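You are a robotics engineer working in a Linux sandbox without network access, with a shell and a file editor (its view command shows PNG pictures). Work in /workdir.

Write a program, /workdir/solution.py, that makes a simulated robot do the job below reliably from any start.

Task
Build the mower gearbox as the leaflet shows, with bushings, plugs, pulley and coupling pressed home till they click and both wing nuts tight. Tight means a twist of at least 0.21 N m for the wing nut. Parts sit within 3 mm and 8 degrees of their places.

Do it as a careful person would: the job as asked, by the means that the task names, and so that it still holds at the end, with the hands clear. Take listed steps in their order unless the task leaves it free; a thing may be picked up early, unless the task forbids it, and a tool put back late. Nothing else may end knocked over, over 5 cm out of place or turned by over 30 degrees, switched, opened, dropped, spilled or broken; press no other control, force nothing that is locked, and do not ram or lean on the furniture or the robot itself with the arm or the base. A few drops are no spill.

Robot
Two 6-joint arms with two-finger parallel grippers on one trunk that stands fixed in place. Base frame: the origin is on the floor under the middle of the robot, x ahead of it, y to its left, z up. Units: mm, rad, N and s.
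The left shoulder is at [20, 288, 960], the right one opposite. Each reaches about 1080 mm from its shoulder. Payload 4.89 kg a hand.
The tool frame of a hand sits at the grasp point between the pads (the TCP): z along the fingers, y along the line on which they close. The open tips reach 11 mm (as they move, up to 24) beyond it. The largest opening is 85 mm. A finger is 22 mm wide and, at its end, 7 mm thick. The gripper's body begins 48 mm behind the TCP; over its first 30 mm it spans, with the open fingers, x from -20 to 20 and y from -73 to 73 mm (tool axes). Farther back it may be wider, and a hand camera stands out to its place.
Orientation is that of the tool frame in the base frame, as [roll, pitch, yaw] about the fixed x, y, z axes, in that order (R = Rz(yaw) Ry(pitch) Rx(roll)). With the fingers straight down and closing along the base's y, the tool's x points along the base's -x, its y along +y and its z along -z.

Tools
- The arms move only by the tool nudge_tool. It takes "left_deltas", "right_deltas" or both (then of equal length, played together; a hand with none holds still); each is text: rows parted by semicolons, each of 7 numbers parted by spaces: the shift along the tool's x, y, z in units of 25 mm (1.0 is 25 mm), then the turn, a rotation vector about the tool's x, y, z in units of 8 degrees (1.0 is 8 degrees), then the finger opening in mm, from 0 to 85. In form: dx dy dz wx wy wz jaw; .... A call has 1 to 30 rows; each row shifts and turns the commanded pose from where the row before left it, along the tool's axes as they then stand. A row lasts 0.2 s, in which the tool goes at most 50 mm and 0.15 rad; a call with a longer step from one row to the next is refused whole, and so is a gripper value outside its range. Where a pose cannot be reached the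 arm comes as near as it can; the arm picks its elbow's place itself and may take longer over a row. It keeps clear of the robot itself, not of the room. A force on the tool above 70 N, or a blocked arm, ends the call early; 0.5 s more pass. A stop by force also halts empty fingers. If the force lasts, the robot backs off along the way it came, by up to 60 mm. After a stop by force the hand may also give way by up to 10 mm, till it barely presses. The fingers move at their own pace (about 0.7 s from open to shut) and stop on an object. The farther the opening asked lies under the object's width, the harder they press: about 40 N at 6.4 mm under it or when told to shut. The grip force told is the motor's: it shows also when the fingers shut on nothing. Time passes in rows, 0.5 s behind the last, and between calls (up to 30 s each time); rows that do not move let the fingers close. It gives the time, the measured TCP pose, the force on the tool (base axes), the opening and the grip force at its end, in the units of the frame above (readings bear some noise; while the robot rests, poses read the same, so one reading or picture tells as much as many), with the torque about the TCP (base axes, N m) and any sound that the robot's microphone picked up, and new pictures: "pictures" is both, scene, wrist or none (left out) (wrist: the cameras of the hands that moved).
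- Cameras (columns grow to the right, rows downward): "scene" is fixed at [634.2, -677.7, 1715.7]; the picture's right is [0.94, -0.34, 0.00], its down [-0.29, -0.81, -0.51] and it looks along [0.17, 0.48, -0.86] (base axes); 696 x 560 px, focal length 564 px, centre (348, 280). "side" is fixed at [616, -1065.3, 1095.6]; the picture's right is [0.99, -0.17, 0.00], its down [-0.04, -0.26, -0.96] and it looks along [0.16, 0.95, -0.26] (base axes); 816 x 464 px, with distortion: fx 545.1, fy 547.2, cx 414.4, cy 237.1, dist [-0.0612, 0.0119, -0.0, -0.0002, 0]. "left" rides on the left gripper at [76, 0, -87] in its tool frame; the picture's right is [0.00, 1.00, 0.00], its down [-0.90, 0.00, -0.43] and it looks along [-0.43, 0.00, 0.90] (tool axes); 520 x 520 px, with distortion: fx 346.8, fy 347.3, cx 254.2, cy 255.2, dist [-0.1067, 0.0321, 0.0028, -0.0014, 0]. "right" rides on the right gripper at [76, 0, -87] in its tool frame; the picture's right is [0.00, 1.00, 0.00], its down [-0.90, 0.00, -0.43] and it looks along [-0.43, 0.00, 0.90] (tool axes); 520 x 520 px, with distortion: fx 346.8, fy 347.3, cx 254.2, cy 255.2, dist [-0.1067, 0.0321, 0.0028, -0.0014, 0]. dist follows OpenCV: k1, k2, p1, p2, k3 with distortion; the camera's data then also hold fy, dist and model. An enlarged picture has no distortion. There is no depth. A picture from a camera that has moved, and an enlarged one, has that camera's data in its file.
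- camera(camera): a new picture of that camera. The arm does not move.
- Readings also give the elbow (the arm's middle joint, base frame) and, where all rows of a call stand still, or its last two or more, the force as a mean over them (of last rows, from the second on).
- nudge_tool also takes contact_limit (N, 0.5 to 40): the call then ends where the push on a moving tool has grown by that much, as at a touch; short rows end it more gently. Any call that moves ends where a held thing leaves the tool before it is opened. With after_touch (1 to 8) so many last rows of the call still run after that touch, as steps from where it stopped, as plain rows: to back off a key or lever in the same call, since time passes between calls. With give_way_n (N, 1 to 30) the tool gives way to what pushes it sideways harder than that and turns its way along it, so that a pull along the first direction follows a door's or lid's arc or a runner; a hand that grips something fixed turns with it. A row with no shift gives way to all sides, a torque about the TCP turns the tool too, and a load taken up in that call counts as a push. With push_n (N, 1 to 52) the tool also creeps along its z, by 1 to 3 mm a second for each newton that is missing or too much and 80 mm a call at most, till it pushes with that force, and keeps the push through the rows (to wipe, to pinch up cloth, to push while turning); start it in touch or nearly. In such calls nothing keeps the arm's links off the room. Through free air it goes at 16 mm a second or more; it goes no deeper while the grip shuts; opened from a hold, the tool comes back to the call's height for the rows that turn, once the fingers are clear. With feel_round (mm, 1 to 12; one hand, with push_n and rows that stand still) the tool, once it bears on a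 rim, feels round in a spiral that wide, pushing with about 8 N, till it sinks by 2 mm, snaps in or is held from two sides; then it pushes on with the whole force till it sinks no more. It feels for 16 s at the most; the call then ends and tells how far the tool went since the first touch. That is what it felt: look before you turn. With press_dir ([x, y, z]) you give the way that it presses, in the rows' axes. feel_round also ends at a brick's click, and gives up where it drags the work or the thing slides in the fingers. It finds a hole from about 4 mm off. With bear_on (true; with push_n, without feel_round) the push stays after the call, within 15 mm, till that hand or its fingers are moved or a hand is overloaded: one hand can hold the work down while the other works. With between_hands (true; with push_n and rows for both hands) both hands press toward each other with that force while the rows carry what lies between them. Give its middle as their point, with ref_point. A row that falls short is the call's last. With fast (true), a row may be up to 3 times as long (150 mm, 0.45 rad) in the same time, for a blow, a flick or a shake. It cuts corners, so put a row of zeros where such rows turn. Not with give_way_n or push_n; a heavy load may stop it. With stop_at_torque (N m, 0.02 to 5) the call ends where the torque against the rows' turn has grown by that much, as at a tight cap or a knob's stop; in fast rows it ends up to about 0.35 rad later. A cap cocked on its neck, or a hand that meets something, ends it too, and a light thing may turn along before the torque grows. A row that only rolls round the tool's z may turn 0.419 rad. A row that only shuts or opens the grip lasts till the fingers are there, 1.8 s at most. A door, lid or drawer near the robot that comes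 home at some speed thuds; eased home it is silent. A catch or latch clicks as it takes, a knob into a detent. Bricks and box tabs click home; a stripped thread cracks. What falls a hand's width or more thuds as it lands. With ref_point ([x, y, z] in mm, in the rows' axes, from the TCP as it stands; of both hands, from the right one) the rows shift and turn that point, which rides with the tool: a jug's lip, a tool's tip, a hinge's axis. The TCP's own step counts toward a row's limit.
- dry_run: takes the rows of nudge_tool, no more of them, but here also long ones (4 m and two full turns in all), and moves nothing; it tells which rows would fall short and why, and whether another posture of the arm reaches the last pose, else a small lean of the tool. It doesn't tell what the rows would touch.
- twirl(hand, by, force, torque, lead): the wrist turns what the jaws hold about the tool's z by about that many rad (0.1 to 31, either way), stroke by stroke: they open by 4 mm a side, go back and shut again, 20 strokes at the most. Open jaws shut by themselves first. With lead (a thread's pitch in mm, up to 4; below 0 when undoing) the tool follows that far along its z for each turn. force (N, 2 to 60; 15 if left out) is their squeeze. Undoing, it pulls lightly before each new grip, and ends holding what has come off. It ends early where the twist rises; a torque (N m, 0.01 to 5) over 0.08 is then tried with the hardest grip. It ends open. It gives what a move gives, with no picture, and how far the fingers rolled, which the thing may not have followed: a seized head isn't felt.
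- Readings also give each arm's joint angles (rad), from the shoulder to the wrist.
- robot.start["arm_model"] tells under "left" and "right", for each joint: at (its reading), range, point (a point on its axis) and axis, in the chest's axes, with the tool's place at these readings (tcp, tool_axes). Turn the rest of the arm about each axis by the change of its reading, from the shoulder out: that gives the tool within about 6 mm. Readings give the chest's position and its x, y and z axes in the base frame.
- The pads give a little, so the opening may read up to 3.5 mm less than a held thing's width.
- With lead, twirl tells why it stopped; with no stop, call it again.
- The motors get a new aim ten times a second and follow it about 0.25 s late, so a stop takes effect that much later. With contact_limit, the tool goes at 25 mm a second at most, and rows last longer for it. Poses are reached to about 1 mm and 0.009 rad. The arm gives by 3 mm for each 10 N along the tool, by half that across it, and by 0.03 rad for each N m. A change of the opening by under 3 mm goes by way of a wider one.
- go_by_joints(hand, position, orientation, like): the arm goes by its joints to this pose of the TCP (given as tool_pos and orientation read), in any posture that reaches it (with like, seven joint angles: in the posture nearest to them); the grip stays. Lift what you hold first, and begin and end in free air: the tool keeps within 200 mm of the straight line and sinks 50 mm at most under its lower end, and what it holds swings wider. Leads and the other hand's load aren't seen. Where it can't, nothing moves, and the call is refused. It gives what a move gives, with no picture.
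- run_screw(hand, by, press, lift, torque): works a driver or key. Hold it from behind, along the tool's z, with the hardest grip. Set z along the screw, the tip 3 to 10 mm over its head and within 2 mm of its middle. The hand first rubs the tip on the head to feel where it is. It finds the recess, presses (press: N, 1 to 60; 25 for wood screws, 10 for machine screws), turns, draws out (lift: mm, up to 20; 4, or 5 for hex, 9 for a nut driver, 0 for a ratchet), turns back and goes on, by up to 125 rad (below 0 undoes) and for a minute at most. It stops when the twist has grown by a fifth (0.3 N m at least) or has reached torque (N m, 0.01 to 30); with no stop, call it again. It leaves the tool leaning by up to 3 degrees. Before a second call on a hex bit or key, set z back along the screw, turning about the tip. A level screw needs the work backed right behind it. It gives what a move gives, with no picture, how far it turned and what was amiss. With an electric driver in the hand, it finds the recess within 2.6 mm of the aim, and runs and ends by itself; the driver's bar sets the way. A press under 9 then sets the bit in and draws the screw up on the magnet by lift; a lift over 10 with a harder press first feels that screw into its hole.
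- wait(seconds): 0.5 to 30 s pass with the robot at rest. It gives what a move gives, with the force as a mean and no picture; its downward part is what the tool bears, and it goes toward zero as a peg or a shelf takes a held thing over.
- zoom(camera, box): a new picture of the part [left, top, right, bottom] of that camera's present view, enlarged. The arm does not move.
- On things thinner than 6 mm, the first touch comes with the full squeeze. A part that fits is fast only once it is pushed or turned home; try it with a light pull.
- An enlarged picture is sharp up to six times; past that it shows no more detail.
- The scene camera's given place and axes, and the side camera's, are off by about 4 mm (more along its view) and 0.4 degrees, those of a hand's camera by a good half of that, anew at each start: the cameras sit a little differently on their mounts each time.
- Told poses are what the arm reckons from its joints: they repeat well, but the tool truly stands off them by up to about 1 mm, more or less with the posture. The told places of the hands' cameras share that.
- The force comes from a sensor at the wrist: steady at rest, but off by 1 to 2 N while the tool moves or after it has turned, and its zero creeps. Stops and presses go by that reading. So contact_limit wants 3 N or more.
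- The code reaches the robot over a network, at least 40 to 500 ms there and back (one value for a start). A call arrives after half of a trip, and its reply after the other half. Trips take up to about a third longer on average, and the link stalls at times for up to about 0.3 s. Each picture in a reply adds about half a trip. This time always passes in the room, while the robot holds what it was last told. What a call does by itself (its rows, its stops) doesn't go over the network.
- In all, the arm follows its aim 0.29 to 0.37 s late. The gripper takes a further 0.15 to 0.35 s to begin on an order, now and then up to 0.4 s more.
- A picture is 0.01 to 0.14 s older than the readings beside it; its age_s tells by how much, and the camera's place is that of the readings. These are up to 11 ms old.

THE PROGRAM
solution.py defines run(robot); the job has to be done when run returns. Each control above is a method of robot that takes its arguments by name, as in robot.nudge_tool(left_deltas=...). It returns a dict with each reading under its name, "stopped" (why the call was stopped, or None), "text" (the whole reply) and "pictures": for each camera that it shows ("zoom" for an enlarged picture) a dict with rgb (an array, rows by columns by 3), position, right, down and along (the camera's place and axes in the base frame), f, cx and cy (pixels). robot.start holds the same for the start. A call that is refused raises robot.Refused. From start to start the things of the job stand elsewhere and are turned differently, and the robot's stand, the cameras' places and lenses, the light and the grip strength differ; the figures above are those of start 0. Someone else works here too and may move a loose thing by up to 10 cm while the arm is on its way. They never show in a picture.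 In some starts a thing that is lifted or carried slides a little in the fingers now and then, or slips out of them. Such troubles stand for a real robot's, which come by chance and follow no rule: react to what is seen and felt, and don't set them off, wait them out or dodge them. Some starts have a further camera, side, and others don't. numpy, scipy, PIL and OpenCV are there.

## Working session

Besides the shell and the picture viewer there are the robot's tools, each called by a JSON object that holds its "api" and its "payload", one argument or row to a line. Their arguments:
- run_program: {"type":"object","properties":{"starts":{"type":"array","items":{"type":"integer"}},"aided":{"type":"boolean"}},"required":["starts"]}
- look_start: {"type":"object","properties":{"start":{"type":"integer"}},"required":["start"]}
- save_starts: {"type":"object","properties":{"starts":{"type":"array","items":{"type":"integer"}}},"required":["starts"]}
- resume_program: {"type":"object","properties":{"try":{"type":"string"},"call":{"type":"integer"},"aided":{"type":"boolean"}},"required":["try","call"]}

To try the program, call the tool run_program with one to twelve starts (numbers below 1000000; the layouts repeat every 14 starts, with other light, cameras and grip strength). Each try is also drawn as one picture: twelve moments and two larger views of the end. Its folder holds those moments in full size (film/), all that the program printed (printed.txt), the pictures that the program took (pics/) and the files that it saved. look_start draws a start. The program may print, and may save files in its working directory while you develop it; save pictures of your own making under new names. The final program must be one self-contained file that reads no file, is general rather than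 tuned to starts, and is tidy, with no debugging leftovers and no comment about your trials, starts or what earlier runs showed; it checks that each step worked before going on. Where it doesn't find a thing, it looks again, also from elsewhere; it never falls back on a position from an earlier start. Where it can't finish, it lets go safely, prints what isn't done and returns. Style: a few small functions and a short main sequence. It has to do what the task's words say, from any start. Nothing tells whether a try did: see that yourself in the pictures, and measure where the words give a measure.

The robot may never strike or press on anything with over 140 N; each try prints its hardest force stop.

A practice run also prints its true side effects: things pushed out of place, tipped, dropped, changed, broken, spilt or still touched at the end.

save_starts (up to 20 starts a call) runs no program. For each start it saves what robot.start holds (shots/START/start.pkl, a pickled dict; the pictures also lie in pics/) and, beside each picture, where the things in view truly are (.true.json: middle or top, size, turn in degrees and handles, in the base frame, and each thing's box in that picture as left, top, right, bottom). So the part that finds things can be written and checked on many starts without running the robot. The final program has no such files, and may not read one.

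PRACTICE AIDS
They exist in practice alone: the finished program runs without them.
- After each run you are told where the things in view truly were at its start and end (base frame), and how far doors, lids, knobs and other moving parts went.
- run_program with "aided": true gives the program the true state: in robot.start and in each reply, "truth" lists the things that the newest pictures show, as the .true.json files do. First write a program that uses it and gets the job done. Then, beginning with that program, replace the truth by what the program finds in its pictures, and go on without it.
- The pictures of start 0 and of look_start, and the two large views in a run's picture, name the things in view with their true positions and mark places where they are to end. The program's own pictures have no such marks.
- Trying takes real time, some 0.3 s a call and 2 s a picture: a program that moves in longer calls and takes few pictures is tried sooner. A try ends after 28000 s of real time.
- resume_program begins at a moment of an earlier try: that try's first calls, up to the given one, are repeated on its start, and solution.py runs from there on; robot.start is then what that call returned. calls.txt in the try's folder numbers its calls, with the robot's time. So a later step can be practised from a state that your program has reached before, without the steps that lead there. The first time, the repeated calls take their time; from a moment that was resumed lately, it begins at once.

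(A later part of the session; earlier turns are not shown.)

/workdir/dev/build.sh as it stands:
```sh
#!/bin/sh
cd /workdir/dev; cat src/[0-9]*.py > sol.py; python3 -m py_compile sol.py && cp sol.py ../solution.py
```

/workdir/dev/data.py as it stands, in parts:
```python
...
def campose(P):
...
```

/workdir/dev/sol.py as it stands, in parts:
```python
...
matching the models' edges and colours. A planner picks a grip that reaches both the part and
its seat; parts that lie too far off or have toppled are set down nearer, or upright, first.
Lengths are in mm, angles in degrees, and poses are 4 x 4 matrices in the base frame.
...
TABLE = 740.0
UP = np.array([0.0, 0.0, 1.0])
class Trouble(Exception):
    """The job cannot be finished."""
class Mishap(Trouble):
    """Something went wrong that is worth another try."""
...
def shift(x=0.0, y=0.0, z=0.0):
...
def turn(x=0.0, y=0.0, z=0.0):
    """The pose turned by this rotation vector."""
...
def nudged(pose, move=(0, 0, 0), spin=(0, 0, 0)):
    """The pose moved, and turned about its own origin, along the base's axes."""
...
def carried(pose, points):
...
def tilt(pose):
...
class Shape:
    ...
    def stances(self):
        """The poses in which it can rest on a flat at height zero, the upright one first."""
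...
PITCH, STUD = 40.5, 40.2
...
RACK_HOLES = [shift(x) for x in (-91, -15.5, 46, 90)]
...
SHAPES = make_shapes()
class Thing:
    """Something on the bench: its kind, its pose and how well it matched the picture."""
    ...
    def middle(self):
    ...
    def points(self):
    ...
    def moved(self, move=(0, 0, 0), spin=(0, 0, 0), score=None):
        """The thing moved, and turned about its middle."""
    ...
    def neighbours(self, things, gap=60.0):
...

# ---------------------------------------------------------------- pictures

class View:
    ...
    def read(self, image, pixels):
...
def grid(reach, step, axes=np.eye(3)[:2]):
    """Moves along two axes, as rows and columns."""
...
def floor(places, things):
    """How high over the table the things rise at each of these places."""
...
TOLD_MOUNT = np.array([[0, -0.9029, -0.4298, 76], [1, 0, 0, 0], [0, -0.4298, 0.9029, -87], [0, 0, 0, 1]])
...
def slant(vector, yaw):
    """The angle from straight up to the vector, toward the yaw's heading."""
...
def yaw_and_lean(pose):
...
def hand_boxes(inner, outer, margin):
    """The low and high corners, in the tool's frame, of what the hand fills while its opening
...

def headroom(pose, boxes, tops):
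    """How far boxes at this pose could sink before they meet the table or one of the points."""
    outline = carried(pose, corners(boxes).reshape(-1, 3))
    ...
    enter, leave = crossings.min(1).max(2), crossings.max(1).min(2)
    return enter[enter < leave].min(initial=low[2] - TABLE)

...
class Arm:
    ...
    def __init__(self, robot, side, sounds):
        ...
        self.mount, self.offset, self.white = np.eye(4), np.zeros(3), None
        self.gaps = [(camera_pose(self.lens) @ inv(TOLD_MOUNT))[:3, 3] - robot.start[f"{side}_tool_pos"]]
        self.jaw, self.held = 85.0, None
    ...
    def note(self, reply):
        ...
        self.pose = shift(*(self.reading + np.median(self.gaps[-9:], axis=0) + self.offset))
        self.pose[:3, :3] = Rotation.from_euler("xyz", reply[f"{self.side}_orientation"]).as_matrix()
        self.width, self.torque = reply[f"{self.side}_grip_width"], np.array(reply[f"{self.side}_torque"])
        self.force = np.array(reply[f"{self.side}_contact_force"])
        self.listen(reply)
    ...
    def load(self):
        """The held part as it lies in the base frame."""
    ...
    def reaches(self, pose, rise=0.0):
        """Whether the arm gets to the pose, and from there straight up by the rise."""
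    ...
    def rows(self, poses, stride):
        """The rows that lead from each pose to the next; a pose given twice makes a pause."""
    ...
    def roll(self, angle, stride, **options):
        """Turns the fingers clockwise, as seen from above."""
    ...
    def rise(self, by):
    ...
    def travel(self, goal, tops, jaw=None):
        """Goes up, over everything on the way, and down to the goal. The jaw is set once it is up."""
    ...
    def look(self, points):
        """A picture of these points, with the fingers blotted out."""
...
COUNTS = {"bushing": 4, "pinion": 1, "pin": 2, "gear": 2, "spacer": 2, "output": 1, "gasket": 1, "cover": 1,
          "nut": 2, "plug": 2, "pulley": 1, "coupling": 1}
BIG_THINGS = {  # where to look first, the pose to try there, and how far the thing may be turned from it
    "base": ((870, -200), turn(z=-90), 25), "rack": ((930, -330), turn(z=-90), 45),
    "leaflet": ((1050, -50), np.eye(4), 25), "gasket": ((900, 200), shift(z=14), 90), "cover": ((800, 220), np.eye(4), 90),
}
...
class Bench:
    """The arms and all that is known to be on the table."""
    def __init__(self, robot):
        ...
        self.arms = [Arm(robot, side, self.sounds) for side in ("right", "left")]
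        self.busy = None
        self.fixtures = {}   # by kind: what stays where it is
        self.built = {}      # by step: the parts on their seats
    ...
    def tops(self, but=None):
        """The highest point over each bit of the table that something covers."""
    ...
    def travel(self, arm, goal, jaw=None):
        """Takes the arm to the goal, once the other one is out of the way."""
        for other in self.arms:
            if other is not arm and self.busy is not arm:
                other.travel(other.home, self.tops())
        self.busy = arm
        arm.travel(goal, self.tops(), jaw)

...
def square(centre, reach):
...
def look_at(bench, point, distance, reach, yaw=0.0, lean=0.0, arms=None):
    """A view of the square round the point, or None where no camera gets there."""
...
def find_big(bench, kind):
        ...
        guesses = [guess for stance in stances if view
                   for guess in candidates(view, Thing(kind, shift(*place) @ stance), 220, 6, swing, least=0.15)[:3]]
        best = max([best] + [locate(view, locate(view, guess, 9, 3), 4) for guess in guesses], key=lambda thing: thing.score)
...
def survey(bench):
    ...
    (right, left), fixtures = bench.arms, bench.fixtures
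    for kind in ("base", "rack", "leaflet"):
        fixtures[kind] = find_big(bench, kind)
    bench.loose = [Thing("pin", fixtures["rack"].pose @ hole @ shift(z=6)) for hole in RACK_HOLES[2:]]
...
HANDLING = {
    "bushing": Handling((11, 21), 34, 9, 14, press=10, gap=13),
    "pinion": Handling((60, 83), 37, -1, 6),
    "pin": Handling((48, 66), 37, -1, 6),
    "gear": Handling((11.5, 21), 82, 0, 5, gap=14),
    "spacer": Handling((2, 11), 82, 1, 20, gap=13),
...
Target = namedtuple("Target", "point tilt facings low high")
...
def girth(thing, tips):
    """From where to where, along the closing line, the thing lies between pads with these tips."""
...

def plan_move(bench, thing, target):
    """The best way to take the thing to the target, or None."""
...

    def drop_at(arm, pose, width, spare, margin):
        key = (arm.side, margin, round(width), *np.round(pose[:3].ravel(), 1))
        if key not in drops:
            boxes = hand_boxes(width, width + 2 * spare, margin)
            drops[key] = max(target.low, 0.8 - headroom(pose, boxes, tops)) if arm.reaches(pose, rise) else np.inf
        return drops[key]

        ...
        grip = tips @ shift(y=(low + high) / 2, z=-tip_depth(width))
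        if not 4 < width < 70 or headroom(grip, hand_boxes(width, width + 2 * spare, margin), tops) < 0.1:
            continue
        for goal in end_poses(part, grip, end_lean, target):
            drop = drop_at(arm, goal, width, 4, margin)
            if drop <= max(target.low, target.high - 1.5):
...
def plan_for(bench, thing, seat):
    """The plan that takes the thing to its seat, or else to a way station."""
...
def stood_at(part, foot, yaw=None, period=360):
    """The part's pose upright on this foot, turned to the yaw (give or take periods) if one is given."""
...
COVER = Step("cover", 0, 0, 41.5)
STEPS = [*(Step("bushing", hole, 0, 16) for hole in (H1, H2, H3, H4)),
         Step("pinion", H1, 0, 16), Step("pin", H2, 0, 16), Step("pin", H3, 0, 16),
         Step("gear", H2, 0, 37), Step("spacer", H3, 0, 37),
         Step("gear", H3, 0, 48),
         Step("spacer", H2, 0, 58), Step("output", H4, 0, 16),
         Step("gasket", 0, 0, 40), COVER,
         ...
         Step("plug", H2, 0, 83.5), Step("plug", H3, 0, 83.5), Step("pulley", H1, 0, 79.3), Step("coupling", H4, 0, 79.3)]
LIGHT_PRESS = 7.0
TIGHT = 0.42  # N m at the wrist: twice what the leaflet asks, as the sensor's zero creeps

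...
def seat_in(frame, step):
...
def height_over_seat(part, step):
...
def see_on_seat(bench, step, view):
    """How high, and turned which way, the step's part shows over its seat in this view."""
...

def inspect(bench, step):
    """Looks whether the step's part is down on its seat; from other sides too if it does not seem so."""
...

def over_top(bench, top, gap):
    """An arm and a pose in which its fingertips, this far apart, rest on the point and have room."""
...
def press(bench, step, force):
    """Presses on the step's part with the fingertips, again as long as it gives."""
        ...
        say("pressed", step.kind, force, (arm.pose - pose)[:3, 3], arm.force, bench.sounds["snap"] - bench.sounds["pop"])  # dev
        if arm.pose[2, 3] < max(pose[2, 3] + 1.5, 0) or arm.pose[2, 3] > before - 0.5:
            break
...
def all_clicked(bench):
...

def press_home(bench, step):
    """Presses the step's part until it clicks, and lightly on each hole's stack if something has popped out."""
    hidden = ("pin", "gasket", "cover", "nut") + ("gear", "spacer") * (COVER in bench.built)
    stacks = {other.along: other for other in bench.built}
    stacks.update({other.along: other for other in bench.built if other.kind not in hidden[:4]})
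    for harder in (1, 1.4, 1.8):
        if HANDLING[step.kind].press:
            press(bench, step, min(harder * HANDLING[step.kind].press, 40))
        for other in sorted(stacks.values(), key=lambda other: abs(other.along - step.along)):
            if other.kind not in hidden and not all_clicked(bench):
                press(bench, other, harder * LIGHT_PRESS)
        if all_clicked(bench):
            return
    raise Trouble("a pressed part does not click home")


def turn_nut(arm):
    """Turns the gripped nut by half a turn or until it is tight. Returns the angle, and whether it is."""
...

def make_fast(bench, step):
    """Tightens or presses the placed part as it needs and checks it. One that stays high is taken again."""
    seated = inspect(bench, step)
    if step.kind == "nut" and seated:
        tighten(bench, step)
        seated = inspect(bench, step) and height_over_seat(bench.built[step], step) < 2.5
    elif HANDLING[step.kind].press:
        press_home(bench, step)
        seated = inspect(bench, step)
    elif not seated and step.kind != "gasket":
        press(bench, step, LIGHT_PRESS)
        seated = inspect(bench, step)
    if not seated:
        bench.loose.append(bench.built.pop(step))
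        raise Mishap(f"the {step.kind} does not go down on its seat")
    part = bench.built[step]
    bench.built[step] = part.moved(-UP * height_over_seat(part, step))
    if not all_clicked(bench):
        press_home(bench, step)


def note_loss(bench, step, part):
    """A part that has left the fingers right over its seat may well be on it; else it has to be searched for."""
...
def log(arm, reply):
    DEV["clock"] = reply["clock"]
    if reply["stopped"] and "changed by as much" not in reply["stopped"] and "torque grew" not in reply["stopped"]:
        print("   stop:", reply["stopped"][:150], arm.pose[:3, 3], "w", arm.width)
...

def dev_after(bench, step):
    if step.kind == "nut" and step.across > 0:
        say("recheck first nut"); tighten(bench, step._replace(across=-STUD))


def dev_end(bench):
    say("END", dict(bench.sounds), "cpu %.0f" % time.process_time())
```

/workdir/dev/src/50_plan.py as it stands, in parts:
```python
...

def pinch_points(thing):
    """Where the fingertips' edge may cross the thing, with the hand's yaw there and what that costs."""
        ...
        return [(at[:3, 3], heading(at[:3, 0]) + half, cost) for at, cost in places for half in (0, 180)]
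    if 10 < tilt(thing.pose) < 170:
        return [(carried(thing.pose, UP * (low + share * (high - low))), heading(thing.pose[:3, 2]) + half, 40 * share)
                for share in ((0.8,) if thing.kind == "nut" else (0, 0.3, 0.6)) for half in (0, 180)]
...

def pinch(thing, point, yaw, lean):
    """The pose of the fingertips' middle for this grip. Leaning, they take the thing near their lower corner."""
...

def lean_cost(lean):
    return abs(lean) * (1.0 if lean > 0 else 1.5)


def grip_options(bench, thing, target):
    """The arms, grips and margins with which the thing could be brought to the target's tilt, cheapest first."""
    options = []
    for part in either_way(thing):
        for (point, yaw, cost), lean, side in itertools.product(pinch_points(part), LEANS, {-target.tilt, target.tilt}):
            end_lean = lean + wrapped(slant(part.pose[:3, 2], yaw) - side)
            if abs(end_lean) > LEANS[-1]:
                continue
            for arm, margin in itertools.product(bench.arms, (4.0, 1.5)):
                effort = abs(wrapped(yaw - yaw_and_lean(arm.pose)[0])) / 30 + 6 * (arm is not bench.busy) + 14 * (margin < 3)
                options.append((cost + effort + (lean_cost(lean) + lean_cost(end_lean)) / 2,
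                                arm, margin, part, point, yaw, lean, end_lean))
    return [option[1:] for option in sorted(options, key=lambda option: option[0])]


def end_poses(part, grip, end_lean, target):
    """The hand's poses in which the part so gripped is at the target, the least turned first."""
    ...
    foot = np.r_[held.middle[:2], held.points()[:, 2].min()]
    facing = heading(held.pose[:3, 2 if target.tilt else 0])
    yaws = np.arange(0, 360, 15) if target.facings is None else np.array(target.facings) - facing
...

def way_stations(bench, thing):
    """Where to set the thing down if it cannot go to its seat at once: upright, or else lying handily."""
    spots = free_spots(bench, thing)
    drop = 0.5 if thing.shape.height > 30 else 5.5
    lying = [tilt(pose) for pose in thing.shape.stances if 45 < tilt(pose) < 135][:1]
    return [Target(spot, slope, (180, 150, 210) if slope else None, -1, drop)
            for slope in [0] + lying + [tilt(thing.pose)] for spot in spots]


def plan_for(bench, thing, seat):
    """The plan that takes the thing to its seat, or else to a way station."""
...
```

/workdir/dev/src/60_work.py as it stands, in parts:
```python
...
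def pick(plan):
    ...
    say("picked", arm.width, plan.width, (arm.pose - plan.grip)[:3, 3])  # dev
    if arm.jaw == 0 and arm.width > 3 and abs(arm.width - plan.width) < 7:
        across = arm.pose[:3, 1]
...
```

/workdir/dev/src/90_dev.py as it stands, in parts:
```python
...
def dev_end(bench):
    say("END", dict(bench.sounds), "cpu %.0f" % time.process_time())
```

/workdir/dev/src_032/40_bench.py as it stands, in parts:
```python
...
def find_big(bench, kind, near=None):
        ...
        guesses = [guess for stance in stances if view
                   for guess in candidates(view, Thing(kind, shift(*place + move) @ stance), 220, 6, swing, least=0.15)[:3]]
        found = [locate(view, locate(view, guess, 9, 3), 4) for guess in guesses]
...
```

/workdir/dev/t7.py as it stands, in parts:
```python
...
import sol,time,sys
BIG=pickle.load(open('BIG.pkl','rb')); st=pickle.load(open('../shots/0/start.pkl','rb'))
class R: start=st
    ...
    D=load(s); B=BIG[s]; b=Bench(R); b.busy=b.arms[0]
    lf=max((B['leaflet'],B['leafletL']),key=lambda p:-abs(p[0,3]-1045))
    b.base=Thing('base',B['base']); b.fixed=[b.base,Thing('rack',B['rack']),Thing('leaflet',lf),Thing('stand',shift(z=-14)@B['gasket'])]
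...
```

```bash
cd /workdir/dev; python - <<'EOF'
def sub(path, old, new, count=1):
    s=open(path).read(); assert old in s, (path, old); open(path,'w').write(s.replace(old,new,count))
def between(path, a, b, new):
    s=open(path).read(); i=s.index(a); j=s.index(b,i); open(path,'w').write(s[:i]+new+s[j:])
W='src/60_work.py'; B='src/40_bench.py'
between(W,'def inspect(','def over_top(','''def inspect(bench, step, within):
    """Whether the step's part shows within this height of its seat; if it does not, other sides are looked from."""
    arm, part = bench.busy, bench.built[step]
    top = carried(part.pose, UP * part.shape.height)
    arm.rise(max(0, top[2] + 42 - arm.pose[2, 3]))
    first = arm.look(np.vstack([part.points() - 4 * UP, part.points() + 14 * UP, square(top, 20)]))
    best = Thing(step.kind, part.pose, 0.0)
    for view in itertools.chain([first], (look_at(bench, top, 200, part.shape.size + 25, yaw) for yaw in (0, 60))):
        seen = see_on_seat(bench, step, view) if view else best
        if seen.score > max(0.3, best.score - 0.1):
            bench.built[step] = best = seen
            if height_over_seat(seen, step) < within:
                return True
    if not best.score:
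        bench.last_seen[step.kind] = bench.built.pop(step).middle
        raise Mishap(f"the {step.kind} is not on its seat")
    return False


''')
sub(W,"if arm.pose[2, 3] < max(pose[2, 3] + 1.5, 0) or arm.pose[2, 3] > before - 0.5:","if not pose[2, 3] + 1.5 < arm.pose[2, 3] < before - 0.5:")
between(W,'def press_home(','def turn_nut(','''def press_home(bench, step):
    """Presses the step's part until it clicks, and lightly on each hole's stack while something has popped out."""
    stacks = {other.along: other for other in bench.built if other.kind not in ("pin", "gasket", "cover", "nut")}
    covered = ("gear", "spacer") if COVER in bench.built else ()
    for harder in (1, 1.3, 1.6):
        if HANDLING[step.kind].press:
            press(bench, step, harder * HANDLING[step.kind].press)
        for other in sorted(stacks.values(), key=lambda other: abs(other.along - step.along)):
            if other.kind not in covered and not all_clicked(bench):
                press(bench, other, harder * LIGHT_PRESS)
        if all_clicked(bench):
            return


''')
between(W,'def make_fast(','def note_loss(','''def make_fast(bench, step):
    """Tightens or presses the placed part as it needs, and checks it. One that stays high is to be taken again."""
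    if step.kind == "nut":
        if inspect(bench, step, 10):
            tighten(bench, step)
    elif HANDLING[step.kind].press:
        inspect(bench, step, 25)
        press_home(bench, step)
    elif step.kind != "gasket" and not inspect(bench, step, SEATED):
        press(bench, step, LIGHT_PRESS)
    if not inspect(bench, step, SEATED):
        bench.loose.append(bench.built.pop(step))
        raise Mishap(f"the {step.kind} does not go down on its seat")
    bench.built[step] = bench.built[step].moved(-UP * height_over_seat(bench.built[step], step))
    if not all_clicked(bench) and not HANDLING[step.kind].press:
        press_home(bench, step)
    if not all_clicked(bench):
        raise Trouble("a pressed part does not click home")


''')
sub(W,'LIGHT_PRESS = 7.0\n','SEATED = 2.2\nLIGHT_PRESS = 7.0\n')
sub(B,'shift(*place) @ stance','shift(*place + move) @ stance')
sub(B,'        self.busy = None\n','        self.busy = self.arms[0]\n')
sub(B,'''        for other in self.arms:
            if other is not arm and self.busy is not arm:
                other.travel(other.home, self.tops())
        self.busy = arm
''','''        if arm is not self.busy:
            self.busy.travel(self.busy.home, self.tops())
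            self.busy = arm
''')
sub(B,'''    for kind in ("base", "rack", "leaflet"):
''','''    left.travel(left.home, bench.tops())
    for kind in ("base", "rack", "leaflet"):
''')
between('src/90_dev.py','def dev_after(','def dev_end(','''def dev_after(bench, step):
    if step.kind == "nut" and step.across > 0:
        global turn_nut
        def probe(arm):
            zero = arm.torque[2]; out = []
            for _ in range(14):
                arm.roll(3, 5); out.append("%.2f" % (arm.torque[2] - zero))
                if arm.torque[2] - zero > 0.5: break
            say("first nut again", *out); return 0, True
        keep, turn_nut = turn_nut, probe
        try: tighten(bench, step._replace(across=-STUD))
        except Mishap as e: say("probe failed", e)
        turn_nut = keep


''')
EOF
cat > mock.py <<'EOF'
# control-flow smoke test with a kinematic stand-in and stubbed vision: mock.py LAYOUT SEED FAULTRATE
import sys,io,contextlib
from data import *
import sol
s,seed,rate=int(sys.argv[1]),int(sys.argv[2]),float(sys.argv[3]); rng=np.random.default_rng(seed)
BIG=pickle.load(open('BIG.pkl','rb')); st=pickle.load(open('../shots/0/start.pkl','rb')); B=BIG[s]
lf=max((B['leaflet'],B['leafletL']),key=lambda p:-abs(p[0,3]-1045))
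fix=[Thing('base',B['base']),Thing('rack',B['rack']),Thing('leaflet',lf),Thing('stand',shift(z=-14)@B['gasket'])]
W=[t for t in load(s)['things'] if t.kind not in('cover','gasket','pin')]+[Thing('cover',B['cover']),Thing('gasket',B['gasket'])]
W+=[Thing('pin',B['rack']@h@shift(z=6)) for h in RACK_HOLES[2:]]
def free(t,near=None,r=60):
    pts=np.vstack([o.points() for o in fix+W if o is not t])
    for k in range(3000):
        p=np.array([rng.uniform(640,1040),rng.uniform(-580,300)]) if near is None else near[:2]+rng.uniform(-1,1,2)*(r+k/10)
        if norm(pts[:,:2]-p,axis=1).min()>t.span+20 and 630<p[0]<1080: return p
def put(t,stance,near=None):
    t.pose=turn(z=rng.uniform(0,360))@stance; p=free(t,near); t.pose=shift(*p-t.middle[:2],TABLE)@t.pose
for k,n in COUNTS.items():
    while sum(t.kind==k for t in W)<n: t=Thing(k,np.eye(4)); put(t,np.eye(4)); W.append(t)
seats={st_:seat_in(fix[0],st_) for st_ in STEPS}; on={}; clicked=set(); turned={}
class R:
    Refused=KeyError
    start=st; clock=0; P={}; held={}; w={'left':85.,'right':85.}
    def __init__(s):
        for a in ('left','right'):
            s.P[a]=campose(st['pictures'][a])@inv(TOLD_MOUNT)
    def reply(s,stop=None,heard='',tq=0):
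        r=dict(stopped=stop,text=heard,clock=s.clock)
        for a in s.P:
            r.update({a+'_tool_pos':s.P[a][:3,3]-((campose(st['pictures'][a])@inv(TOLD_MOUNT))[:3,3]-st[a+'_tool_pos'])*0,a+'_orientation':Rotation.from_matrix(s.P[a][:3,:3]).as_euler('xyz'),a+'_grip_width':s.w[a],a+'_torque':[0,0,tq],a+'_contact_force':[0,0,0]})
        return r
    def seat_of(s,t):
        for k,p in seats.items():
            if k.kind==t.kind and norm((p-t.pose)[:2,3])<3 and t.pose[2,3]>TABLE+10: return k
    def nudge_tool(s,contact_limit=None,stop_at_torque=None,feel_round=None,**kw):
        a='left' if 'left_deltas' in kw else 'right'; rows=np.array([r.split() for r in kw[a+'_deltas'].split(';')],float); heard=''; tq=0
        assert len(rows)<=30 and 0<=rows[:,6].min() and rows[:,6].max()<=85 and (contact_limit is None or .5<=contact_limit<=40)
        for r in rows:
            s.clock+=.2; roll=not r[:5].any()
            assert norm(r[:3])<=2.001 and np.radians(norm(r[3:6])*8)<=(.419 if roll else .15),r
            old=s.P[a]; s.P[a]=old@shift(*r[:3]*25)@turn(*r[3:6]*8); h=s.held.get(a)
            if r[6]==0 and not h and s.w[a]>0:
                s.w[a]=0
                for t in W:
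                    if norm(t.middle-s.P[a][:3,3])<110:
                        lo,hi=girth(t,s.P[a]@shift(z=24))
                        if lo<-1.5 and hi>1.5 and not(contact_limit or len(rows)>1):
                            s.held[a]=(t,inv(s.P[a])@t.pose); s.w[a]=hi-lo
                            if t in on and t.kind!='nut': del on[t]
                            break
            elif r[6]>0:
                s.w[a]=r[6]
                if h:
                    t=s.held.pop(a)[0]; k=s.seat_of(t)
                    if k and t not in on:
                        on[t]=k; t.pose=stood_at(t,seats[k][:3,3]+UP*(6*(t.kind=='nut')+(5 if HANDLING[t.kind].press else 0)))
                        if rng.random()<rate/2 and clicked and len(on)<13: clicked.remove(next(iter(clicked))); heard='heard: pop'; print('  ## pop')
                        if rng.random()<rate/3: t.pose=shift(z=8)@t.pose; print('  ## high')
                    elif not k: t.pose=shift(z=TABLE-t.points()[:,2].min())@t.pose
            elif h:
                t=h[0]
                if t.kind=='nut' and t in on and roll and turned.get(t,0)>=0:
                    turned[t]=turned.get(t,0)+r[5]*8; tq=max(0,turned[t]-2160)*.011; t.pose=nudged(t.pose,-UP*r[5]*8/360,-UP*r[5]*8)
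                    if stop_at_torque and tq>stop_at_torque: return s.reply('torque grew',tq=tq)
                    continue
                if t in on: del on[t]; turned[t]=0
                t.pose=s.P[a]@h[1]
                if contact_limit and rng.random()<rate/2: return s.reply('changed by as much')
                if rng.random()<rate/25:
                    del s.held[a]; s.w[a]=0; S=t.shape.stances if t.kind not in BIG_THINGS else [np.eye(4)]; S=[p for p in S if tilt(p)<135]
                    put(t,S[rng.integers(len(S))],t.middle); print('  ## slip',brief(t)); return s.reply('left')
            if contact_limit and not h and r[2]>0:
                tip=carried(s.P[a],UP*24)
                for t in reversed(list(on)):
                    if norm((tip-t.middle)[:2])<12 and s.w[a]<15 and s.w[a] in(0,13,14) and t.kind not in('pin','gasket') and tip[2]<t.pose[2,3]+t.shape.height and len(rows)>1 and contact_limit!=10.5:
                        t.pose[2,3]=seats[on[t]][2,3]; new=[o for o in on if HANDLING[o.kind].press and on[o].along==on[t].along and o not in clicked]
                        clicked.update(new); s.P[a][2,3]=t.pose[2,3]+t.shape.height+24
                        return s.reply('changed by as much','heard: '+', '.join(['snap']*len(new)))
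        return s.reply(None,heard,tq)
    def zoom(s,camera,box):
        T=s.P[camera]@TOLD_MOUNT; s.clock+=1
        assert 0<=min(box) and max(box)<=520,box
        if rng.random()<rate/6:
            c=[t for t in W if t not in on and t.kind not in('pin','gasket') and all(t is not h[0] for h in s.held.values())]
            t=min(c,key=lambda t:norm(t.middle-T[:3,3]),default=None)
            if t is not None and on and norm(t.middle-s.P[camera][:3,3])<90 and not s.held: put(t,np.eye(4),t.middle); print('  ## moved',brief(t))
        return dict(text='',pictures=dict(zoom=dict(rgb=np.full((40,40,3),200,np.uint8),f=30,cx=20,cy=20,position=T[:3,3],right=T[:3,0],down=T[:3,1],along=T[:3,2])))
def nearest(t,reach):
    c=[o for o in fix+W if o.kind==t.kind and norm((o.middle-t.middle)[:2])<reach and abs(tilt(o.pose)-tilt(t.pose))<20 or o.kind==t.kind and o.shape.two_way and norm(o.middle-t.middle)<3]
    return sorted(c,key=lambda o:norm(o.middle-t.middle))
def _fit(view,t,slack=None,reach=2,others=()):
    c=nearest(t,13)
    if not c: return Thing(t.kind,t.pose,.1)
    return Thing(t.kind,t.pose if c[0].shape.two_way and norm(c[0].middle-t.middle)<1 or t.kind=='cover' and c[0] in on and abs((c[0].pose-t.pose)[2,3])<1 else c[0].pose.copy(),.7)
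sol.fit=_fit; sol.locate=lambda view,t,reach,swing=0,slack=None,others=():_fit(view,t)
def _cand(view,t,reach,step,swing,others=(),least=0,upon=()):
    if upon: floor(t.middle+grid(reach,step*5),upon)
    return [Thing(o.kind,o.pose.copy(),.7) for o in nearest(t,reach*1.3) if o not in on and abs(o.pose[2,3]-t.pose[2,3])<25]
sol.candidates=_cand; sol.scan=lambda view,t,moves,step,others=():np.zeros(len(moves)); sol.adjust_mount=lambda shots,things:(np.eye(4),things)
sol.keep_view=lambda arm,view,reply:None
def _say(*w,show=None):
    if w[0] in('STEP','search','LOST','set down','END') or w[0]=='plan' and (tilt(w[1].pose)>10 or not isinstance(w[-1],str)): print(*map(brief,w))
sol.say=_say; sol.dev_after=lambda *a:None
r=R(); r.start=dict(st,**r.reply()); sol.run(r); print('clock %.0f'%r.clock,len(on),len(clicked))
EOF
sh build.sh; export OMP_NUM_THREADS=1 OPENBLAS_NUM_THREADS=1; time python mock.py 99 0 0 2>&1 | tr '\n' ' ' | cut -c1-1500
```

```text
STEP bushing     heard: snap STEP bushing     heard: snap STEP bushing     heard: snap STEP bushing     heard: snap STEP pinion STEP pin STEP pin STEP gear STEP spacer STEP gear STEP spacer STEP output STEP gasket STEP cover STEP nut STEP nut STEP plug     heard: snap STEP plug     heard: snap STEP pulley     heard: snap STEP coupling     heard: snap END {'heard': 8, 'snap': 8} cpu 15 clock 777 20 8 
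real	0m15.267s
user	0m15.089s
sys	0m0.172s
```

```bash
cd /workdir/dev; export OMP_NUM_THREADS=1 OPENBLAS_NUM_THREADS=1; (for s in 100 101 102 103; do echo "== $s"; timeout 250 python mock.py $s $s 0.25 2>&1 | grep -v "heard\|STEP" | cut -c1-150; done > /tmp/a.txt) & (for s in 104 105 106 107; do echo "== $s"; timeout 250 python mock.py $s $s 0.25 2>&1 | grep -v "heard: \|STEP"| cut -c1-150; done > /tmp/b.txt); wait; head -60 /tmp/a.txt; grep "==\|Stopped\|Error\|clock" /tmp/a.txt /tmp/b.txt
```

```text
== 100
  ## slip pin(882.2 -463.4 744.9 y129 t90 s1.00)
   stop: left [ 937.09 -434.75  847.21] w 0
LOST pin(937.9 -434.5 774.3 y-90 t0 s1.00)
search pin [937.9 -434.5 807.3]
plan pin(882.2 -463.4 744.9 y129 t90 s0.70) right [-50.8 -25.0] [-30.0 65.0] (9.8 4.0 0.5) seat
plan pin(882.2 -463.4 744.9 y129 t90 s0.70) right [-50.8 -25.0] [-30.0 65.0] (9.8 4.0 0.5) seat
  ## high
Trying again: the pin does not go down on its seat.
  ## slip gear(993.1 -247.0 740.0 y42 t0 s1.00)
   stop: left [ 876.83 -127.44  828.77] w 0
LOST gear(876.8 -129.1 792.7 y98 t1 s1.00)
Trying again: the gear is not on its seat.
search gear [876.8 -129.1 787.5]
  ## high
  ## high
  ## slip cover(684.7 32.2 740.0 y-115 t0 s1.00)
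   stop: left [ 876.65 -152.02  883.78] w 0
LOST cover(876.7 -149.3 821.8 y-90 t1 s1.00)
Trying again: the cover is not on its seat.
search cover [876.7 -149.1 805.5]
  ## slip nut(760.2 -177.6 760.9 y-126 t121 s1.00)
   stop: left [ 836.46 -149.08  859.  ] w 0
LOST nut(836.5 -149.1 833.0 y75 t1 s1.00)
Trying again: the nut is not on its seat.
search nut [836.5 -149.0 824.9]
plan nut(760.2 -177.6 760.9 y-126 t121 s0.70) right [-125.7 10.0] [-30.0 -21.0] (14.0 6.5 -1) [731.7 -159.3 740.0]
plan nut(760.2 -177.6 760.9 y-126 t121 s0.70) right [-125.7 10.0] [-30.0 -21.0] (14.0 6.5 -1) [731.7 -159.3 740.0]
  ## slip nut(733.8 -212.3 750.1 y140 t115 s1.00)
   stop: left [ 741.69 -163.04  799.49] w 0
LOST nut(745.1 -166.3 777.4 y-44 t94 s1.00)
search nut [738.3 -159.8 776.7]
plan nut(733.8 -212.3 750.1 y140 t115 s0.70) right [49.7 -10.0] [-210.0 15.0] (31.7 6.5 2.2) [731.7 -159.3 740.0]
plan nut(733.8 -212.3 750.1 y140 t115 s0.70) right [49.7 -10.0] [-210.0 15.0] (31.7 6.5 2.2) [731.7 -159.3 740.0]
set down nut(739.8 -164.0 749.2 y-120 t90 s1.00)
plan nut(739.8 -164.0 747.0 y-120 t90 s1.00) right [-210.0 -30.0] [60.0 60.0] (31.7 4.0 4.5) seat
  ## moved nut(737.4 -164.2 740.0 y91 t0 s1.00)
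search nut [731.7 -159.3 747.0]
  ## slip nut(777.4 -162.8 747.0 y-141 t90 s1.00)
   stop: left [ 836.46 -149.08  855.75] w 0
LOST nut(836.5 -149.1 829.8 y90 t1 s1.00)
Trying again: the nut is not on its seat.
search nut [836.5 -149.0 824.9]
plan nut(777.4 -162.8 747.0 y-141 t90 s0.70) right [-231.0 -25.0] [60.0 65.0] (30.7 6.5 4.5) seat
plan nut(777.4 -162.8 747.0 y-141 t90 s0.70) right [-231.0 -25.0] [60.0 65.0] (30.7 6.5 4.5) seat
  ## high
Trying again: the nut does not go down on its seat.
  ## slip pulley(759.6 27.5 764.9 y-11 t90 s1.00)
   stop: left [874.38 -87.85 889.53] w 0
LOST pulley(877.0 -88.6 843.5 y-97 t0 s1.00)
Trying again: the pulley is not on its seat.
search pulley [877.0 -88.6 832.8]
plan pulley(759.6 27.5 764.9 y-11 t90 s0.70) right [-10.9 -0.0] [-150.0 -0.0] (49.9 6.5 -1) [731.7 -139.3 740.0]
plan pulley(759.6 27.5 764.9 y-11 t90 s0.70) right [-10.9 -0.0] [-150.0 -0.0] (49.9 6.5 -1) [731.7 -139.3 740.0]
  ## slip pulley(766.3 -9.3 740.0 y146 t0 s1.00)
   stop: left [759.64 -37.51 800.79] w 0
LOST pulley(750.3 -19.8 779.9 y128 t90 s1.00)
search pulley [756.6 -31.8 779.9]
  ## slip pulley(782.5 15.3 740.0 y46 t0 s1.00)
   stop: left [877.   -88.56 873.78] w 0
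/tmp/a.txt:== 100
/tmp/a.txt:clock 1113 20 8
/tmp/a.txt:== 101
/tmp/a.txt:clock 1016 20 8
/tmp/a.txt:== 102
/tmp/a.txt:clock 1061 20 8
/tmp/a.txt:== 103
/tmp/a.txt:clock 1047 20 8
/tmp/b.txt:== 104
/tmp/b.txt:clock 855 20 8
/tmp/b.txt:== 105
/tmp/b.txt:clock 1167 20 8
/tmp/b.txt:== 106
/tmp/b.txt:Stopped: no hand can take the spacer. Not done: spacer, output, gasket, cover, nut, nut, plug, plug, pulley, coupling.
/tmp/b.txt:clock 475 10 4
/tmp/b.txt:== 107
/tmp/b.txt:clock 1037 20 8
```

```bash
cd /workdir/dev; export OMP_NUM_THREADS=1 OPENBLAS_NUM_THREADS=1; grep -B6 Stopped /tmp/b.txt; cat > t9.py <<'EOF'
# planner on toppled parts: t9.py KIND...
from data import *
import sol,time,sys
sol.say=lambda *a,**k:None
BIG=pickle.load(open('BIG.pkl','rb')); st=pickle.load(open('../shots/0/start.pkl','rb')); B=BIG[99]
class R: start=st
for kind in sys.argv[1:]:
  step=[s for s in STEPS if s.kind==kind][-1]; how=HANDLING[kind]
  for stance in SHAPES[kind].stances[1:]:
    out=[]; t0=time.process_time()
    for pos,yaw in (((720,-330),0),((720,-330),90),((720,-330),180),((1000,-520),0),((1000,-520),90),((1000,-520),180)):
        b=Bench(R); b.fixtures=dict(base=Thing('base',B['base']),rack=Thing('rack',B['rack']),leaflet=Thing('leaflet',B['leaflet']))
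        b.built={s:Thing(s.kind,seat_in(b.fixtures['base'],s)) for s in STEPS[:STEPS.index(step)]}
        th=Thing(kind,shift(*pos,TABLE)@turn(z=yaw)@stance); b.loose=[th]
        T=Target(seat_in(b.fixtures['base'],step)[:3,3],0,None,how.low,how.high); txt=''
        for hop in range(4):
            try: p=plan_for(b,th,T)
            except Trouble: txt+='FAIL'; break
            txt+='%.0f>%.0f%s w%.0f'%(yaw_and_lean(p.grip)[1],yaw_and_lean(p.goal)[1],'!'*int(p.spare<5),p.width)
            if p.target is T: txt+=' d%.0f'%p.drop; break
            th=Thing(kind,p.goal@inv(p.grip)@p.part.pose); b.loose=[th]; txt+=' t%.0f/'%tilt(th.pose)
        out.append(txt)
    print(kind,'t%.0f'%tilt(stance),'%.0fs'%(time.process_time()-t0),' | '.join(out),flush=True)
EOF
python - <<'EOF'
def sub(path, old, new, count=1):
    s=open(path).read(); assert old in s, (path, old); open(path,'w').write(s.replace(old,new,count))
sub('src/30_arm.py','''def headroom(pose, boxes, tops):
    """How far boxes at this pose could sink before they meet the table or one of the points."""''','''def headroom(pose, boxes, tops, table=TABLE):
    """How far boxes at this pose could sink before they meet the table or one of the points."""''')
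sub('src/30_arm.py','initial=low[2] - TABLE','initial=low[2] - table')
sub('src/50_plan.py','''def plan_move(''','''def hand_room(pose, width, spare, margin, tops):
    """The headroom of a hand that opens by the spare from this width; its tips need no margin to the table."""
    return headroom(pose, hand_boxes(width, width + 2 * spare, margin), tops, TABLE - margin * abs(pose[2, 0]))


def plan_move(''')
sub('src/50_plan.py','''            boxes = hand_boxes(width, width + 2 * spare, margin)
            drops[key] = max(target.low, 0.8 - headroom(pose, boxes, tops)) if arm.reaches(pose, rise) else np.inf
''','''            drops[key] = max(target.low, 0.8 - hand_room(pose, width, 4, margin, tops)) if arm.reaches(pose, rise) else np.inf
''')
sub('src/50_plan.py','def drop_at(arm, pose, width, spare, margin):','def drop_at(arm, pose, width, margin):')
sub('src/50_plan.py','drop_at(arm, goal, width, 4, margin)','drop_at(arm, goal, width, margin)')
sub('src/50_plan.py','headroom(grip, hand_boxes(width, width + 2 * spare, margin), tops) < 0.1','hand_room(grip, width, spare, margin, tops) < 0.1')
EOF
sh build.sh; (python t9.py bushing pinion pin gear spacer output > /tmp/a.txt 2>&1 &  python t9.py nut plug pulley coupling > /tmp/b.txt 2>&1; wait); cat /tmp/a.txt /tmp/b.txt
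```

```text
  ## pop
  ## slip spacer(924.4 -84.0 748.9 y57 t90 s1.00)
   stop: left [826.06 -32.24 850.  ] w 0
LOST spacer(826.1 -32.2 824.0 y-80 t0 s1.00)
Trying again: the spacer is not on its seat.
search spacer [826.1 -32.2 803.5]
Stopped: no hand can take the spacer. Not done: spacer, output, gasket, cover, nut, nut, plug, plug, pulley, coupling.
bushing t80 14s -35>45 w24 d12 | -60>20 w24 d12 | -60>20 w24 d12 | 10>10 w24 t80/-60>20 w24 d12 | FAIL | -50>30 w24 d12
bushing t180 33s -60>40 w18 t80/-60>20 w24 d12 | -60>40 w18 t80/-60>20 w24 d12 | -60>40 w18 t80/-60>20 w24 d12 | -60>40 w18 t80/-60>20 w24 d12 | -60>40 w18 t80/-60>20 w24 d12 | -60>40 w18 t80/-60>20 w24 d12
pinion t104 8s -0>-0 w10 t104/-40>64 w10 d-1 | -40>64 w10 d-1 | 45>-59 w10 d-1 | 25>25 w10 t104/-40>64 w10 d-1 | FAIL | 45>-59 w10 d-1
pin t90 11s -25>65 w10 d-1 | -25>65 w10 d-1 | -25>65 w10 d-1 | 45>-45 w10 d-1 | FAIL | 45>-45 w10 d-1
gear t180 27s -0>-0 w54 t180/-0>-0 w55 t180/-0>-0 w55 t180/-0>-0 w55 t180/ | -0>-0 w54 t180/-0>-0 w55 t180/-0>-0 w55 t180/-0>-0 w55 t180/ | -0>-0 w54 t180/-0>-0 w54 t180/-0>-0 w54 t180/-0>-0 w54 t180/ | 10>10 w54 t180/-0>-0 w55 t180/-0>-0 w55 t180/-0>-0 w55 t180/ | 10>10 w54 t180/-0>-0 w55 t180/-0>-0 w55 t180/-0>-0 w55 t180/ | 10>10 w54 t180/-0>-0 w54 t180/-0>-0 w54 t180/-0>-0 w54 t180/
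spacer t90 13s -25>65 w18 d12 | -25>65 w18 d12 | -25>65 w18 d12 | 45>-45 w18 d17 | FAIL | 45>-45 w18 d17
output t62 9s -0>62 w10 d-1 | -0>62 w10 d-1 | 55>-7 w10 d-1 | 25>25 w54 t62/55>-7 w10 d-1 | FAIL | 55>-7 w10 d-1
output t90 7s -25>65 w10 d-1 | -25>65 w10 d-1 | 50>-40 w10 d-1 | -25>-53 w49 t62/55>-7 w10 d-1 | FAIL | 50>-40 w10 d-1
output t127 8s -30>35 w54 t62/55>-7 w10 d-1 | -65>62! w10 d-1 | -65>62! w10 d3 | 20>20 w54 t127/-65>62! w10 d-1 | FAIL | 45>-20 w54 t62/55>-7 w10 d-1
nut t90 3s -25>65 w32 d7 | -25>65 w32 d7 | 45>-45 w32 d6 | 10>10 w31 t90/-25>65 w32 d7 | FAIL | 45>-45 w32 d6
nut t90 3s -25>65 w31 d7 | -25>65 w31 d7 | 45>-45 w32 d6 | 10>10 w28 t90/-25>65 w31 d7 | FAIL | 45>-45 w32 d6
nut t115 5s -10>15 w32 t90/-25>65 w32 d7 | -55>60! w32 d8 | -55>60! w32 d8 | 10>35 w32 t90/-25>65 w32 d7 | FAIL | 25>-0 w32 t90/45>-45 w32 d8
nut t121 2s -15>16 w14 t90/-25>65 w14 d6 | -60>61 w14 d4 | -60>61 w14 d4 | 10>41! w14 t90/-25>65 w14 d6 | FAIL | 30>-1 w14 t90/45>-45 w12 d4
plug t90 25s -45>45 w16 d2 | -55>35 w16 d2 | 45>-45 w16 d2 | 10>10 w16 t90/-55>35 w16 d2 | FAIL | 45>-45 w16 d2
plug t180 70s -65>25 w15 t90/-55>35 w16 d2 | -65>25 w16 t90/-55>35 w16 d2 | -65>25 w15 t90/-55>35 w16 d2 | -65>25 w16 t90/-55>35 w16 d2 | -65>25 w16 t90/-55>35 w16 d2 | -65>25 w16 t90/-55>35 w16 d2
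pulley t90 8s -25>65 w50 d3 | -25>65 w50 d6 | 50>-40 w50 d3 | 15>15 w50 t90/50>-40 w50 d3 | FAIL | 50>-40 w50 d3
pulley t180 33s -60>30 w50 t90/50>-40 w49 d3 | -60>30 w50 t90/50>-40 w50 d3 | -60>30 w50 t90/50>-40 w49 d3 | -60>30 w50 t90/50>-40 w50 d3 | -60>30 w50 t90/50>-40 w49 d3 | -60>30 w50 t90/50>-40 w50 d3
coupling t90 8s -25>65 w26 d8 | -25>65 w26 d8 | 45>-45 w26 d8 | 15>15 w26 t90/-25>65 w26 d8 | FAIL | 45>-45 w26 d8
coupling t180 33s -60>30 w26 t90/-25>65 w26 d8 | -60>30 w26 t90/-25>65 w26 d8 | -60>30 w26 t90/-25>65 w26 d8 | -60>30 w26 t90/-25>65 w26 d8 | -60>30 w26 t90/-25>65 w26 d8 | -60>30 w26 t90/-25>65 w26 d8
```

```bash
cd /workdir/dev; export OMP_NUM_THREADS=1 OPENBLAS_NUM_THREADS=1; python - <<'EOF'
def sub(path, old, new, count=1):
    s=open(path).read(); assert old in s, (path, old); open(path,'w').write(s.replace(old,new,count))
def between(path, a, b, new):
    s=open(path).read(); i=s.index(a); j=s.index(b,i); open(path,'w').write(s[:i]+new+s[j:])
P='src/50_plan.py'
between(P,'def pinch_points(','def pinch(','''def is_lying(thing):
    return 10 < tilt(thing.pose) < 170


def pinch_points(thing, askew):
    """Where the fingertips' edge may cross the thing, with the hand's yaw there and what that costs.
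    Askew, a lying thing may be taken by its ends, or so that it swings round as the fingers shut."""
    low, high = HANDLING[thing.kind].band
    if thing.kind == "gasket":
        places = [(thing.pose @ at @ shift(z=max(low, TABLE + 0.2 - thing.pose[2, 3])), cost) for at, cost in GASKET_GRIPS]
        return [(at[:3, 3], heading(at[:3, 0]) + half, cost) for at, cost in places for half in (0, 180)]
    if is_lying(thing):
        shares = (0.8,) if thing.kind == "nut" else (0, 0.3, 0.6)
        grips = [(carried(thing.pose, UP * (low + share * (high - low))), 0, 40 * share) for share in shares]
        grips += [(thing.middle, off, cost) for off, cost in ((0, 0), (90, 30), (20, 30), (-20, 30), (40, 60), (-40, 60)) if askew]
        return [(point, heading(thing.pose[:3, 2]) + off + half, cost) for point, off, cost in grips for half in (0, 180)]
    point = thing.middle + UP * (low - thing.shape.height / 2)
    if thing.shape.symmetry == 180:
        return [(point, heading(thing.pose[:3, 0]) + yaw, yaw % 180 / 2) for yaw in (0, 90, 180, 270)]
    return [(point, yaw, 0) for yaw in range(0, 360, 15)]


''')
sub(P,'''    if 10 < tilt(thing.pose) < 170:
        aside''','''    if is_lying(thing):
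        aside''')
between(P,'def lean_cost(','def end_poses(','''def lean_cost(lean):
    return abs(lean) * (0.5 if lean > 0 else 0.75) + lean ** 2 / 100


def grip_options(bench, thing, target):
    """The arms, grips and margins with which the thing could be brought to the target's tilt, cheapest first."""
    options, as_it_is = [], target.tilt is None
    for part in either_way(thing):
        for (point, yaw, cost), lean in itertools.product(pinch_points(part, as_it_is), LEANS):
            swings = [0] if as_it_is else {wrapped(slant(part.pose[:3, 2], yaw) - side) for side in (-target.tilt, target.tilt)}
            for swing, arm, margin in itertools.product(swings, bench.arms, (4.0, 1.5)):
                effort = abs(wrapped(yaw - yaw_and_lean(arm.pose)[0])) / 30 + 6 * (arm is not bench.busy) + 14 * (margin < 3)
                if abs(lean + swing) <= LEANS[-1]:
                    options.append((cost + effort + lean_cost(lean) + lean_cost(lean + swing),
                                    arm, margin, part, point, yaw, lean, lean + swing))
    return [option[1:] for option in sorted(options, key=lambda option: option[0])]


''')
sub(P,"heading(held.pose[:3, 2 if target.tilt else 0])","heading(held.pose[:3, 2 if is_lying(held) else 0])")
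between(P,'def way_stations(','def plan_for(','''def way_stations(bench, thing):
    """Where to set the thing down if it cannot go to its seat at once: upright, or else lying handily."""
    lying = [tilt(pose) for pose in thing.shape.stances if 45 < tilt(pose) < 135][:1]
    slopes = [0] + [None] * is_lying(thing) + lying * (tilt(thing.pose) > 110)
    drop = 0.5 if thing.shape.height > 30 else 5.5
    return [Target(spot, slope, None if slope == 0 else (180, 150, 210), -1, drop)
            for slope in sorted(slopes, key=lambda slope: slope is None) for spot in free_spots(bench, thing)]


''')
sub('src/60_work.py','arm.width > 3 and abs(arm.width - plan.width) < 7:','3 < arm.width < plan.width + 7:')
EOF
sh build.sh; cat > /tmp/dbg.py <<'EOF'
import sys; sys.argv=['m','106','106','0.25']
src=open('mock.py').read().replace("r=R(); r.start","""
_pf=sol.plan_for
def pf(b,t,seat):
    try: return _pf(b,t,seat)
    except Trouble:
        print(brief(t),[brief(o) for o in t.neighbours(b.things,80)],free_spots(b,t)); raise
sol.plan_for=pf
r=R(); r.start""")
exec(src)
EOF
(PYTHONPATH=. python /tmp/dbg.py 2>&1 | grep -v "heard\|STEP" | cut -c1-600 | head -14 > /tmp/b.txt &  python t9.py bushing pinion pin spacer output nut  > /tmp/a.txt 2>&1; wait); cat /tmp/a.txt /tmp/b.txt
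```

```text
Traceback (most recent call last):
  File "/workdir/dev/t9.py", line 17, in <module>
    try: p=plan_for(b,th,T)
           ~~~~~~~~^^^^^^^^
  File "/workdir/dev/sol.py", line 1233, in plan_for
    for target in () if plan else way_stations(bench, thing):
                                  ~~~~~~~~~~~~^^^^^^^^^^^^^^
  File "/workdir/dev/sol.py", line 1224, in way_stations
    slopes = [0] + [None] * is_lying(thing) + lying * (tilt(thing.pose) > 110)
                   ~~~~~~~^~~~~~~~~~~~~~~~~
TypeError: can't multiply sequence by non-int of type 'numpy.bool'
Traceback (most recent call last):
  File "/tmp/dbg.py", line 10, in <module>
    exec(src)
    ~~~~^^^^^
  File "<string>", line 3, in <module>
  File "/workdir/dev/data.py", line 1, in <module>
    import pickle,glob,numpy as np,cv2
ModuleNotFoundError: No module named 'cv2'
```

```bash
cd /workdir/dev; export OMP_NUM_THREADS=1 OPENBLAS_NUM_THREADS=1; python - <<'EOF'
def between(path, a, b, new):
    s=open(path).read(); i=s.index(a); j=s.index(b,i); open(path,'w').write(s[:i]+new+s[j:])
P='src/50_plan.py'
between(P,'def way_stations(','def plan_for(','''def way_stations(bench, thing):
    """Where to set the thing down if it cannot go to its seat at once: upright, else on its side, else as it is."""
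    on_side = [tilt(pose) for pose in thing.shape.stances if 45 < tilt(pose) < tilt(thing.pose) - 20][:1]
    drop = 0.5 if thing.shape.height > 30 else 5.5
    return [Target(spot, slope, None if slope == 0 else (180, 150, 210), -1, drop)
            for slope in [0, *on_side, None] for spot in free_spots(bench, thing)]


''')
EOF
sh build.sh; cp /tmp/dbg.py dbg.py
(python dbg.py 2>&1 | grep -v "heard\|STEP" | cut -c1-600 | head -14 > /tmp/b.txt &  python t9.py bushing pinion pin spacer output nut  > /tmp/a.txt 2>&1; wait); cat /tmp/a.txt /tmp/b.txt
```

```text
bushing t80 17s -35>45 w24 d12 | -60>20 w24 d12 | 45>-35 w24 d11 | 10>10 w24 t80/-60>20 w24 d12 | 10>10 w23 t80/-60>20 w24 d12 | -50>30 w24 d12
bushing t180 59s -60>40 w18 t80/-60>20 w24 d12 | -60>40 w18 t80/-60>20 w24 d12 | -60>40 w18 t80/-60>20 w24 d12 | -60>40 w18 t80/-60>20 w24 d12 | -60>40 w18 t80/-60>20 w24 d12 | -60>40 w18 t80/-60>20 w24 d12
pinion t104 5s -0>-0 w10 t104/45>-59 w10 d4 | -45>59 w10 d4 | 45>-59 w10 d-1 | 20>20 w35 t104/45>-59 w10 d4 | 10>10 w59 t104/45>-59 w10 d4 | 45>-59 w10 d-1
pin t90 6s -40>50 w10 d-1 | -40>50 w10 d-1 | -40>50 w10 d-1 | 45>-45 w10 d-1 | 10>10 w28 t90/45>-45 w10 d-1 | 45>-45 w10 d-1
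spacer t90 6s -40>50 w18 d15 | -40>50 w18 d15 | -40>50 w18 d15 | 45>-45 w18 d17 | 10>10 w11 t90/-35>55 w18 d15 | 45>-45 w18 d17
output t62 6s -25>37 w10 d-1 | -25>37 w10 d-1 | 35>-27 w10 d-1 | 20>20 w54 t62/35>-27 w10 d-1 | 10>10 w56 t62/35>-27 w10 d-1 | 35>-27 w10 d-1
output t90 8s -35>55 w10 d-1 | 50>-40 w10 d-1 | 50>-40 w10 d-1 | -25>-53 w49 t62/35>-27 w10 d-1 | 20>20 w54 t90/50>-40 w10 d-1 | 50>-40 w10 d-1
output t127 7s -30>35 w54 t62/35>-27 w10 d-1 | -65>62! w10 d-1 | -65>62! w10 d3 | 15>15 w54 t127/-65>62! w10 d-1 | 10>10 w60 t127/-65>62! w10 d-1 | 40>-25 w54 t62/35>-27 w10 d-1
nut t90 2s -40>50 w32 d4 | -40>50 w32 d7 | 45>-45 w32 d6 | 10>10 w30 t90/45>-45 w32 d4 | 10>10 w18 t90/45>-45 w32 d4 | 45>-45 w32 d6
nut t90 2s -40>50 w32 d4 | -40>50 w32 d7 | 45>-45 w32 d6 | 10>10 w27 t90/45>-45 w32 d4 | 10>10 w19 t90/45>-45 w32 d4 | 45>-45 w32 d6
nut t115 6s -10>15 w32 t90/45>-45 w32 d8 | -55>60! w32 d8 | -55>60! w32 d8 | 10>35 w32 t90/45>-45 w32 d8 | 10>10 w20 t115/-55>60! w32 d8 | 20>-5 w32 t90/45>-45 w32 d8
nut t121 3s -15>16 w14 t90/45>-45 w12 d4 | -60>61 w14 d4 | -60>61 w14 d4 | 10>41! w14 t90/45>-45 w12 d4 | 10>10 w26 t121/-60>61 w14 d4 | 20>-11 w14 t90/45>-45 w12 d4
  ## pop
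  ## slip gear(642.4 -86.3 740.0 y-6 t0 s1.00)
   stop: left [683.38 -71.55 826.76] w 0
LOST gear(683.4 -73.2 790.7 y-92 t0 s1.00)
search gear [683.4 -73.2 801.2]
  ## slip gear(945.9 -235.9 740.0 y8 t0 s1.00)
   stop: left [ 972.22 -227.04  855.12] w 0
LOST gear(978.8 -223.5 818.4 y-14 t0 s1.00)
search gear [978.8 -223.5 828.9]
  ## pop
  ## slip spacer(924.4 -84.0 748.9 y57 t90 s1.00)
   stop: left [826.06 -32.24 850.  ] w 0
LOST spacer(826.1 -32.2 824.0 y-80 t0 s1.00)
Trying again: the spacer is not on its seat.
```

```bash
cd /workdir/dev; export OMP_NUM_THREADS=1 OPENBLAS_NUM_THREADS=1; sed -i 's/say("END", dict(bench.sounds), "cpu %.0f" % time.process_time())/import resource; say("END", dict(bench.sounds), "cpu %.0f" % time.process_time(), "rss", resource.getrusage(0).ru_maxrss \/\/ 1024)/' src/90_dev.py; sh build.sh; (python mock.py 106 106 0.25 2>&1 | grep "Stopped\|Error\|clock\|END" & python mock.py 109 9 0.3 2>&1 | grep "Stopped\|Error\|clock\|END"; wait); df -h /workdir | tail -1; free -m | head -2
```

```text
END {'heard': 19, 'snap': 10, 'pop': 2} cpu 44 rss 122
clock 1010 20 8
END {'heard': 21, 'snap': 11, 'pop': 3} cpu 60 rss 105
clock 939 20 8
/dev/vda        252G  2.3G   79G   3% /
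               total        used        free      shared  buff/cache   available
Mem:            3984         280        3683          13         241        3704
```

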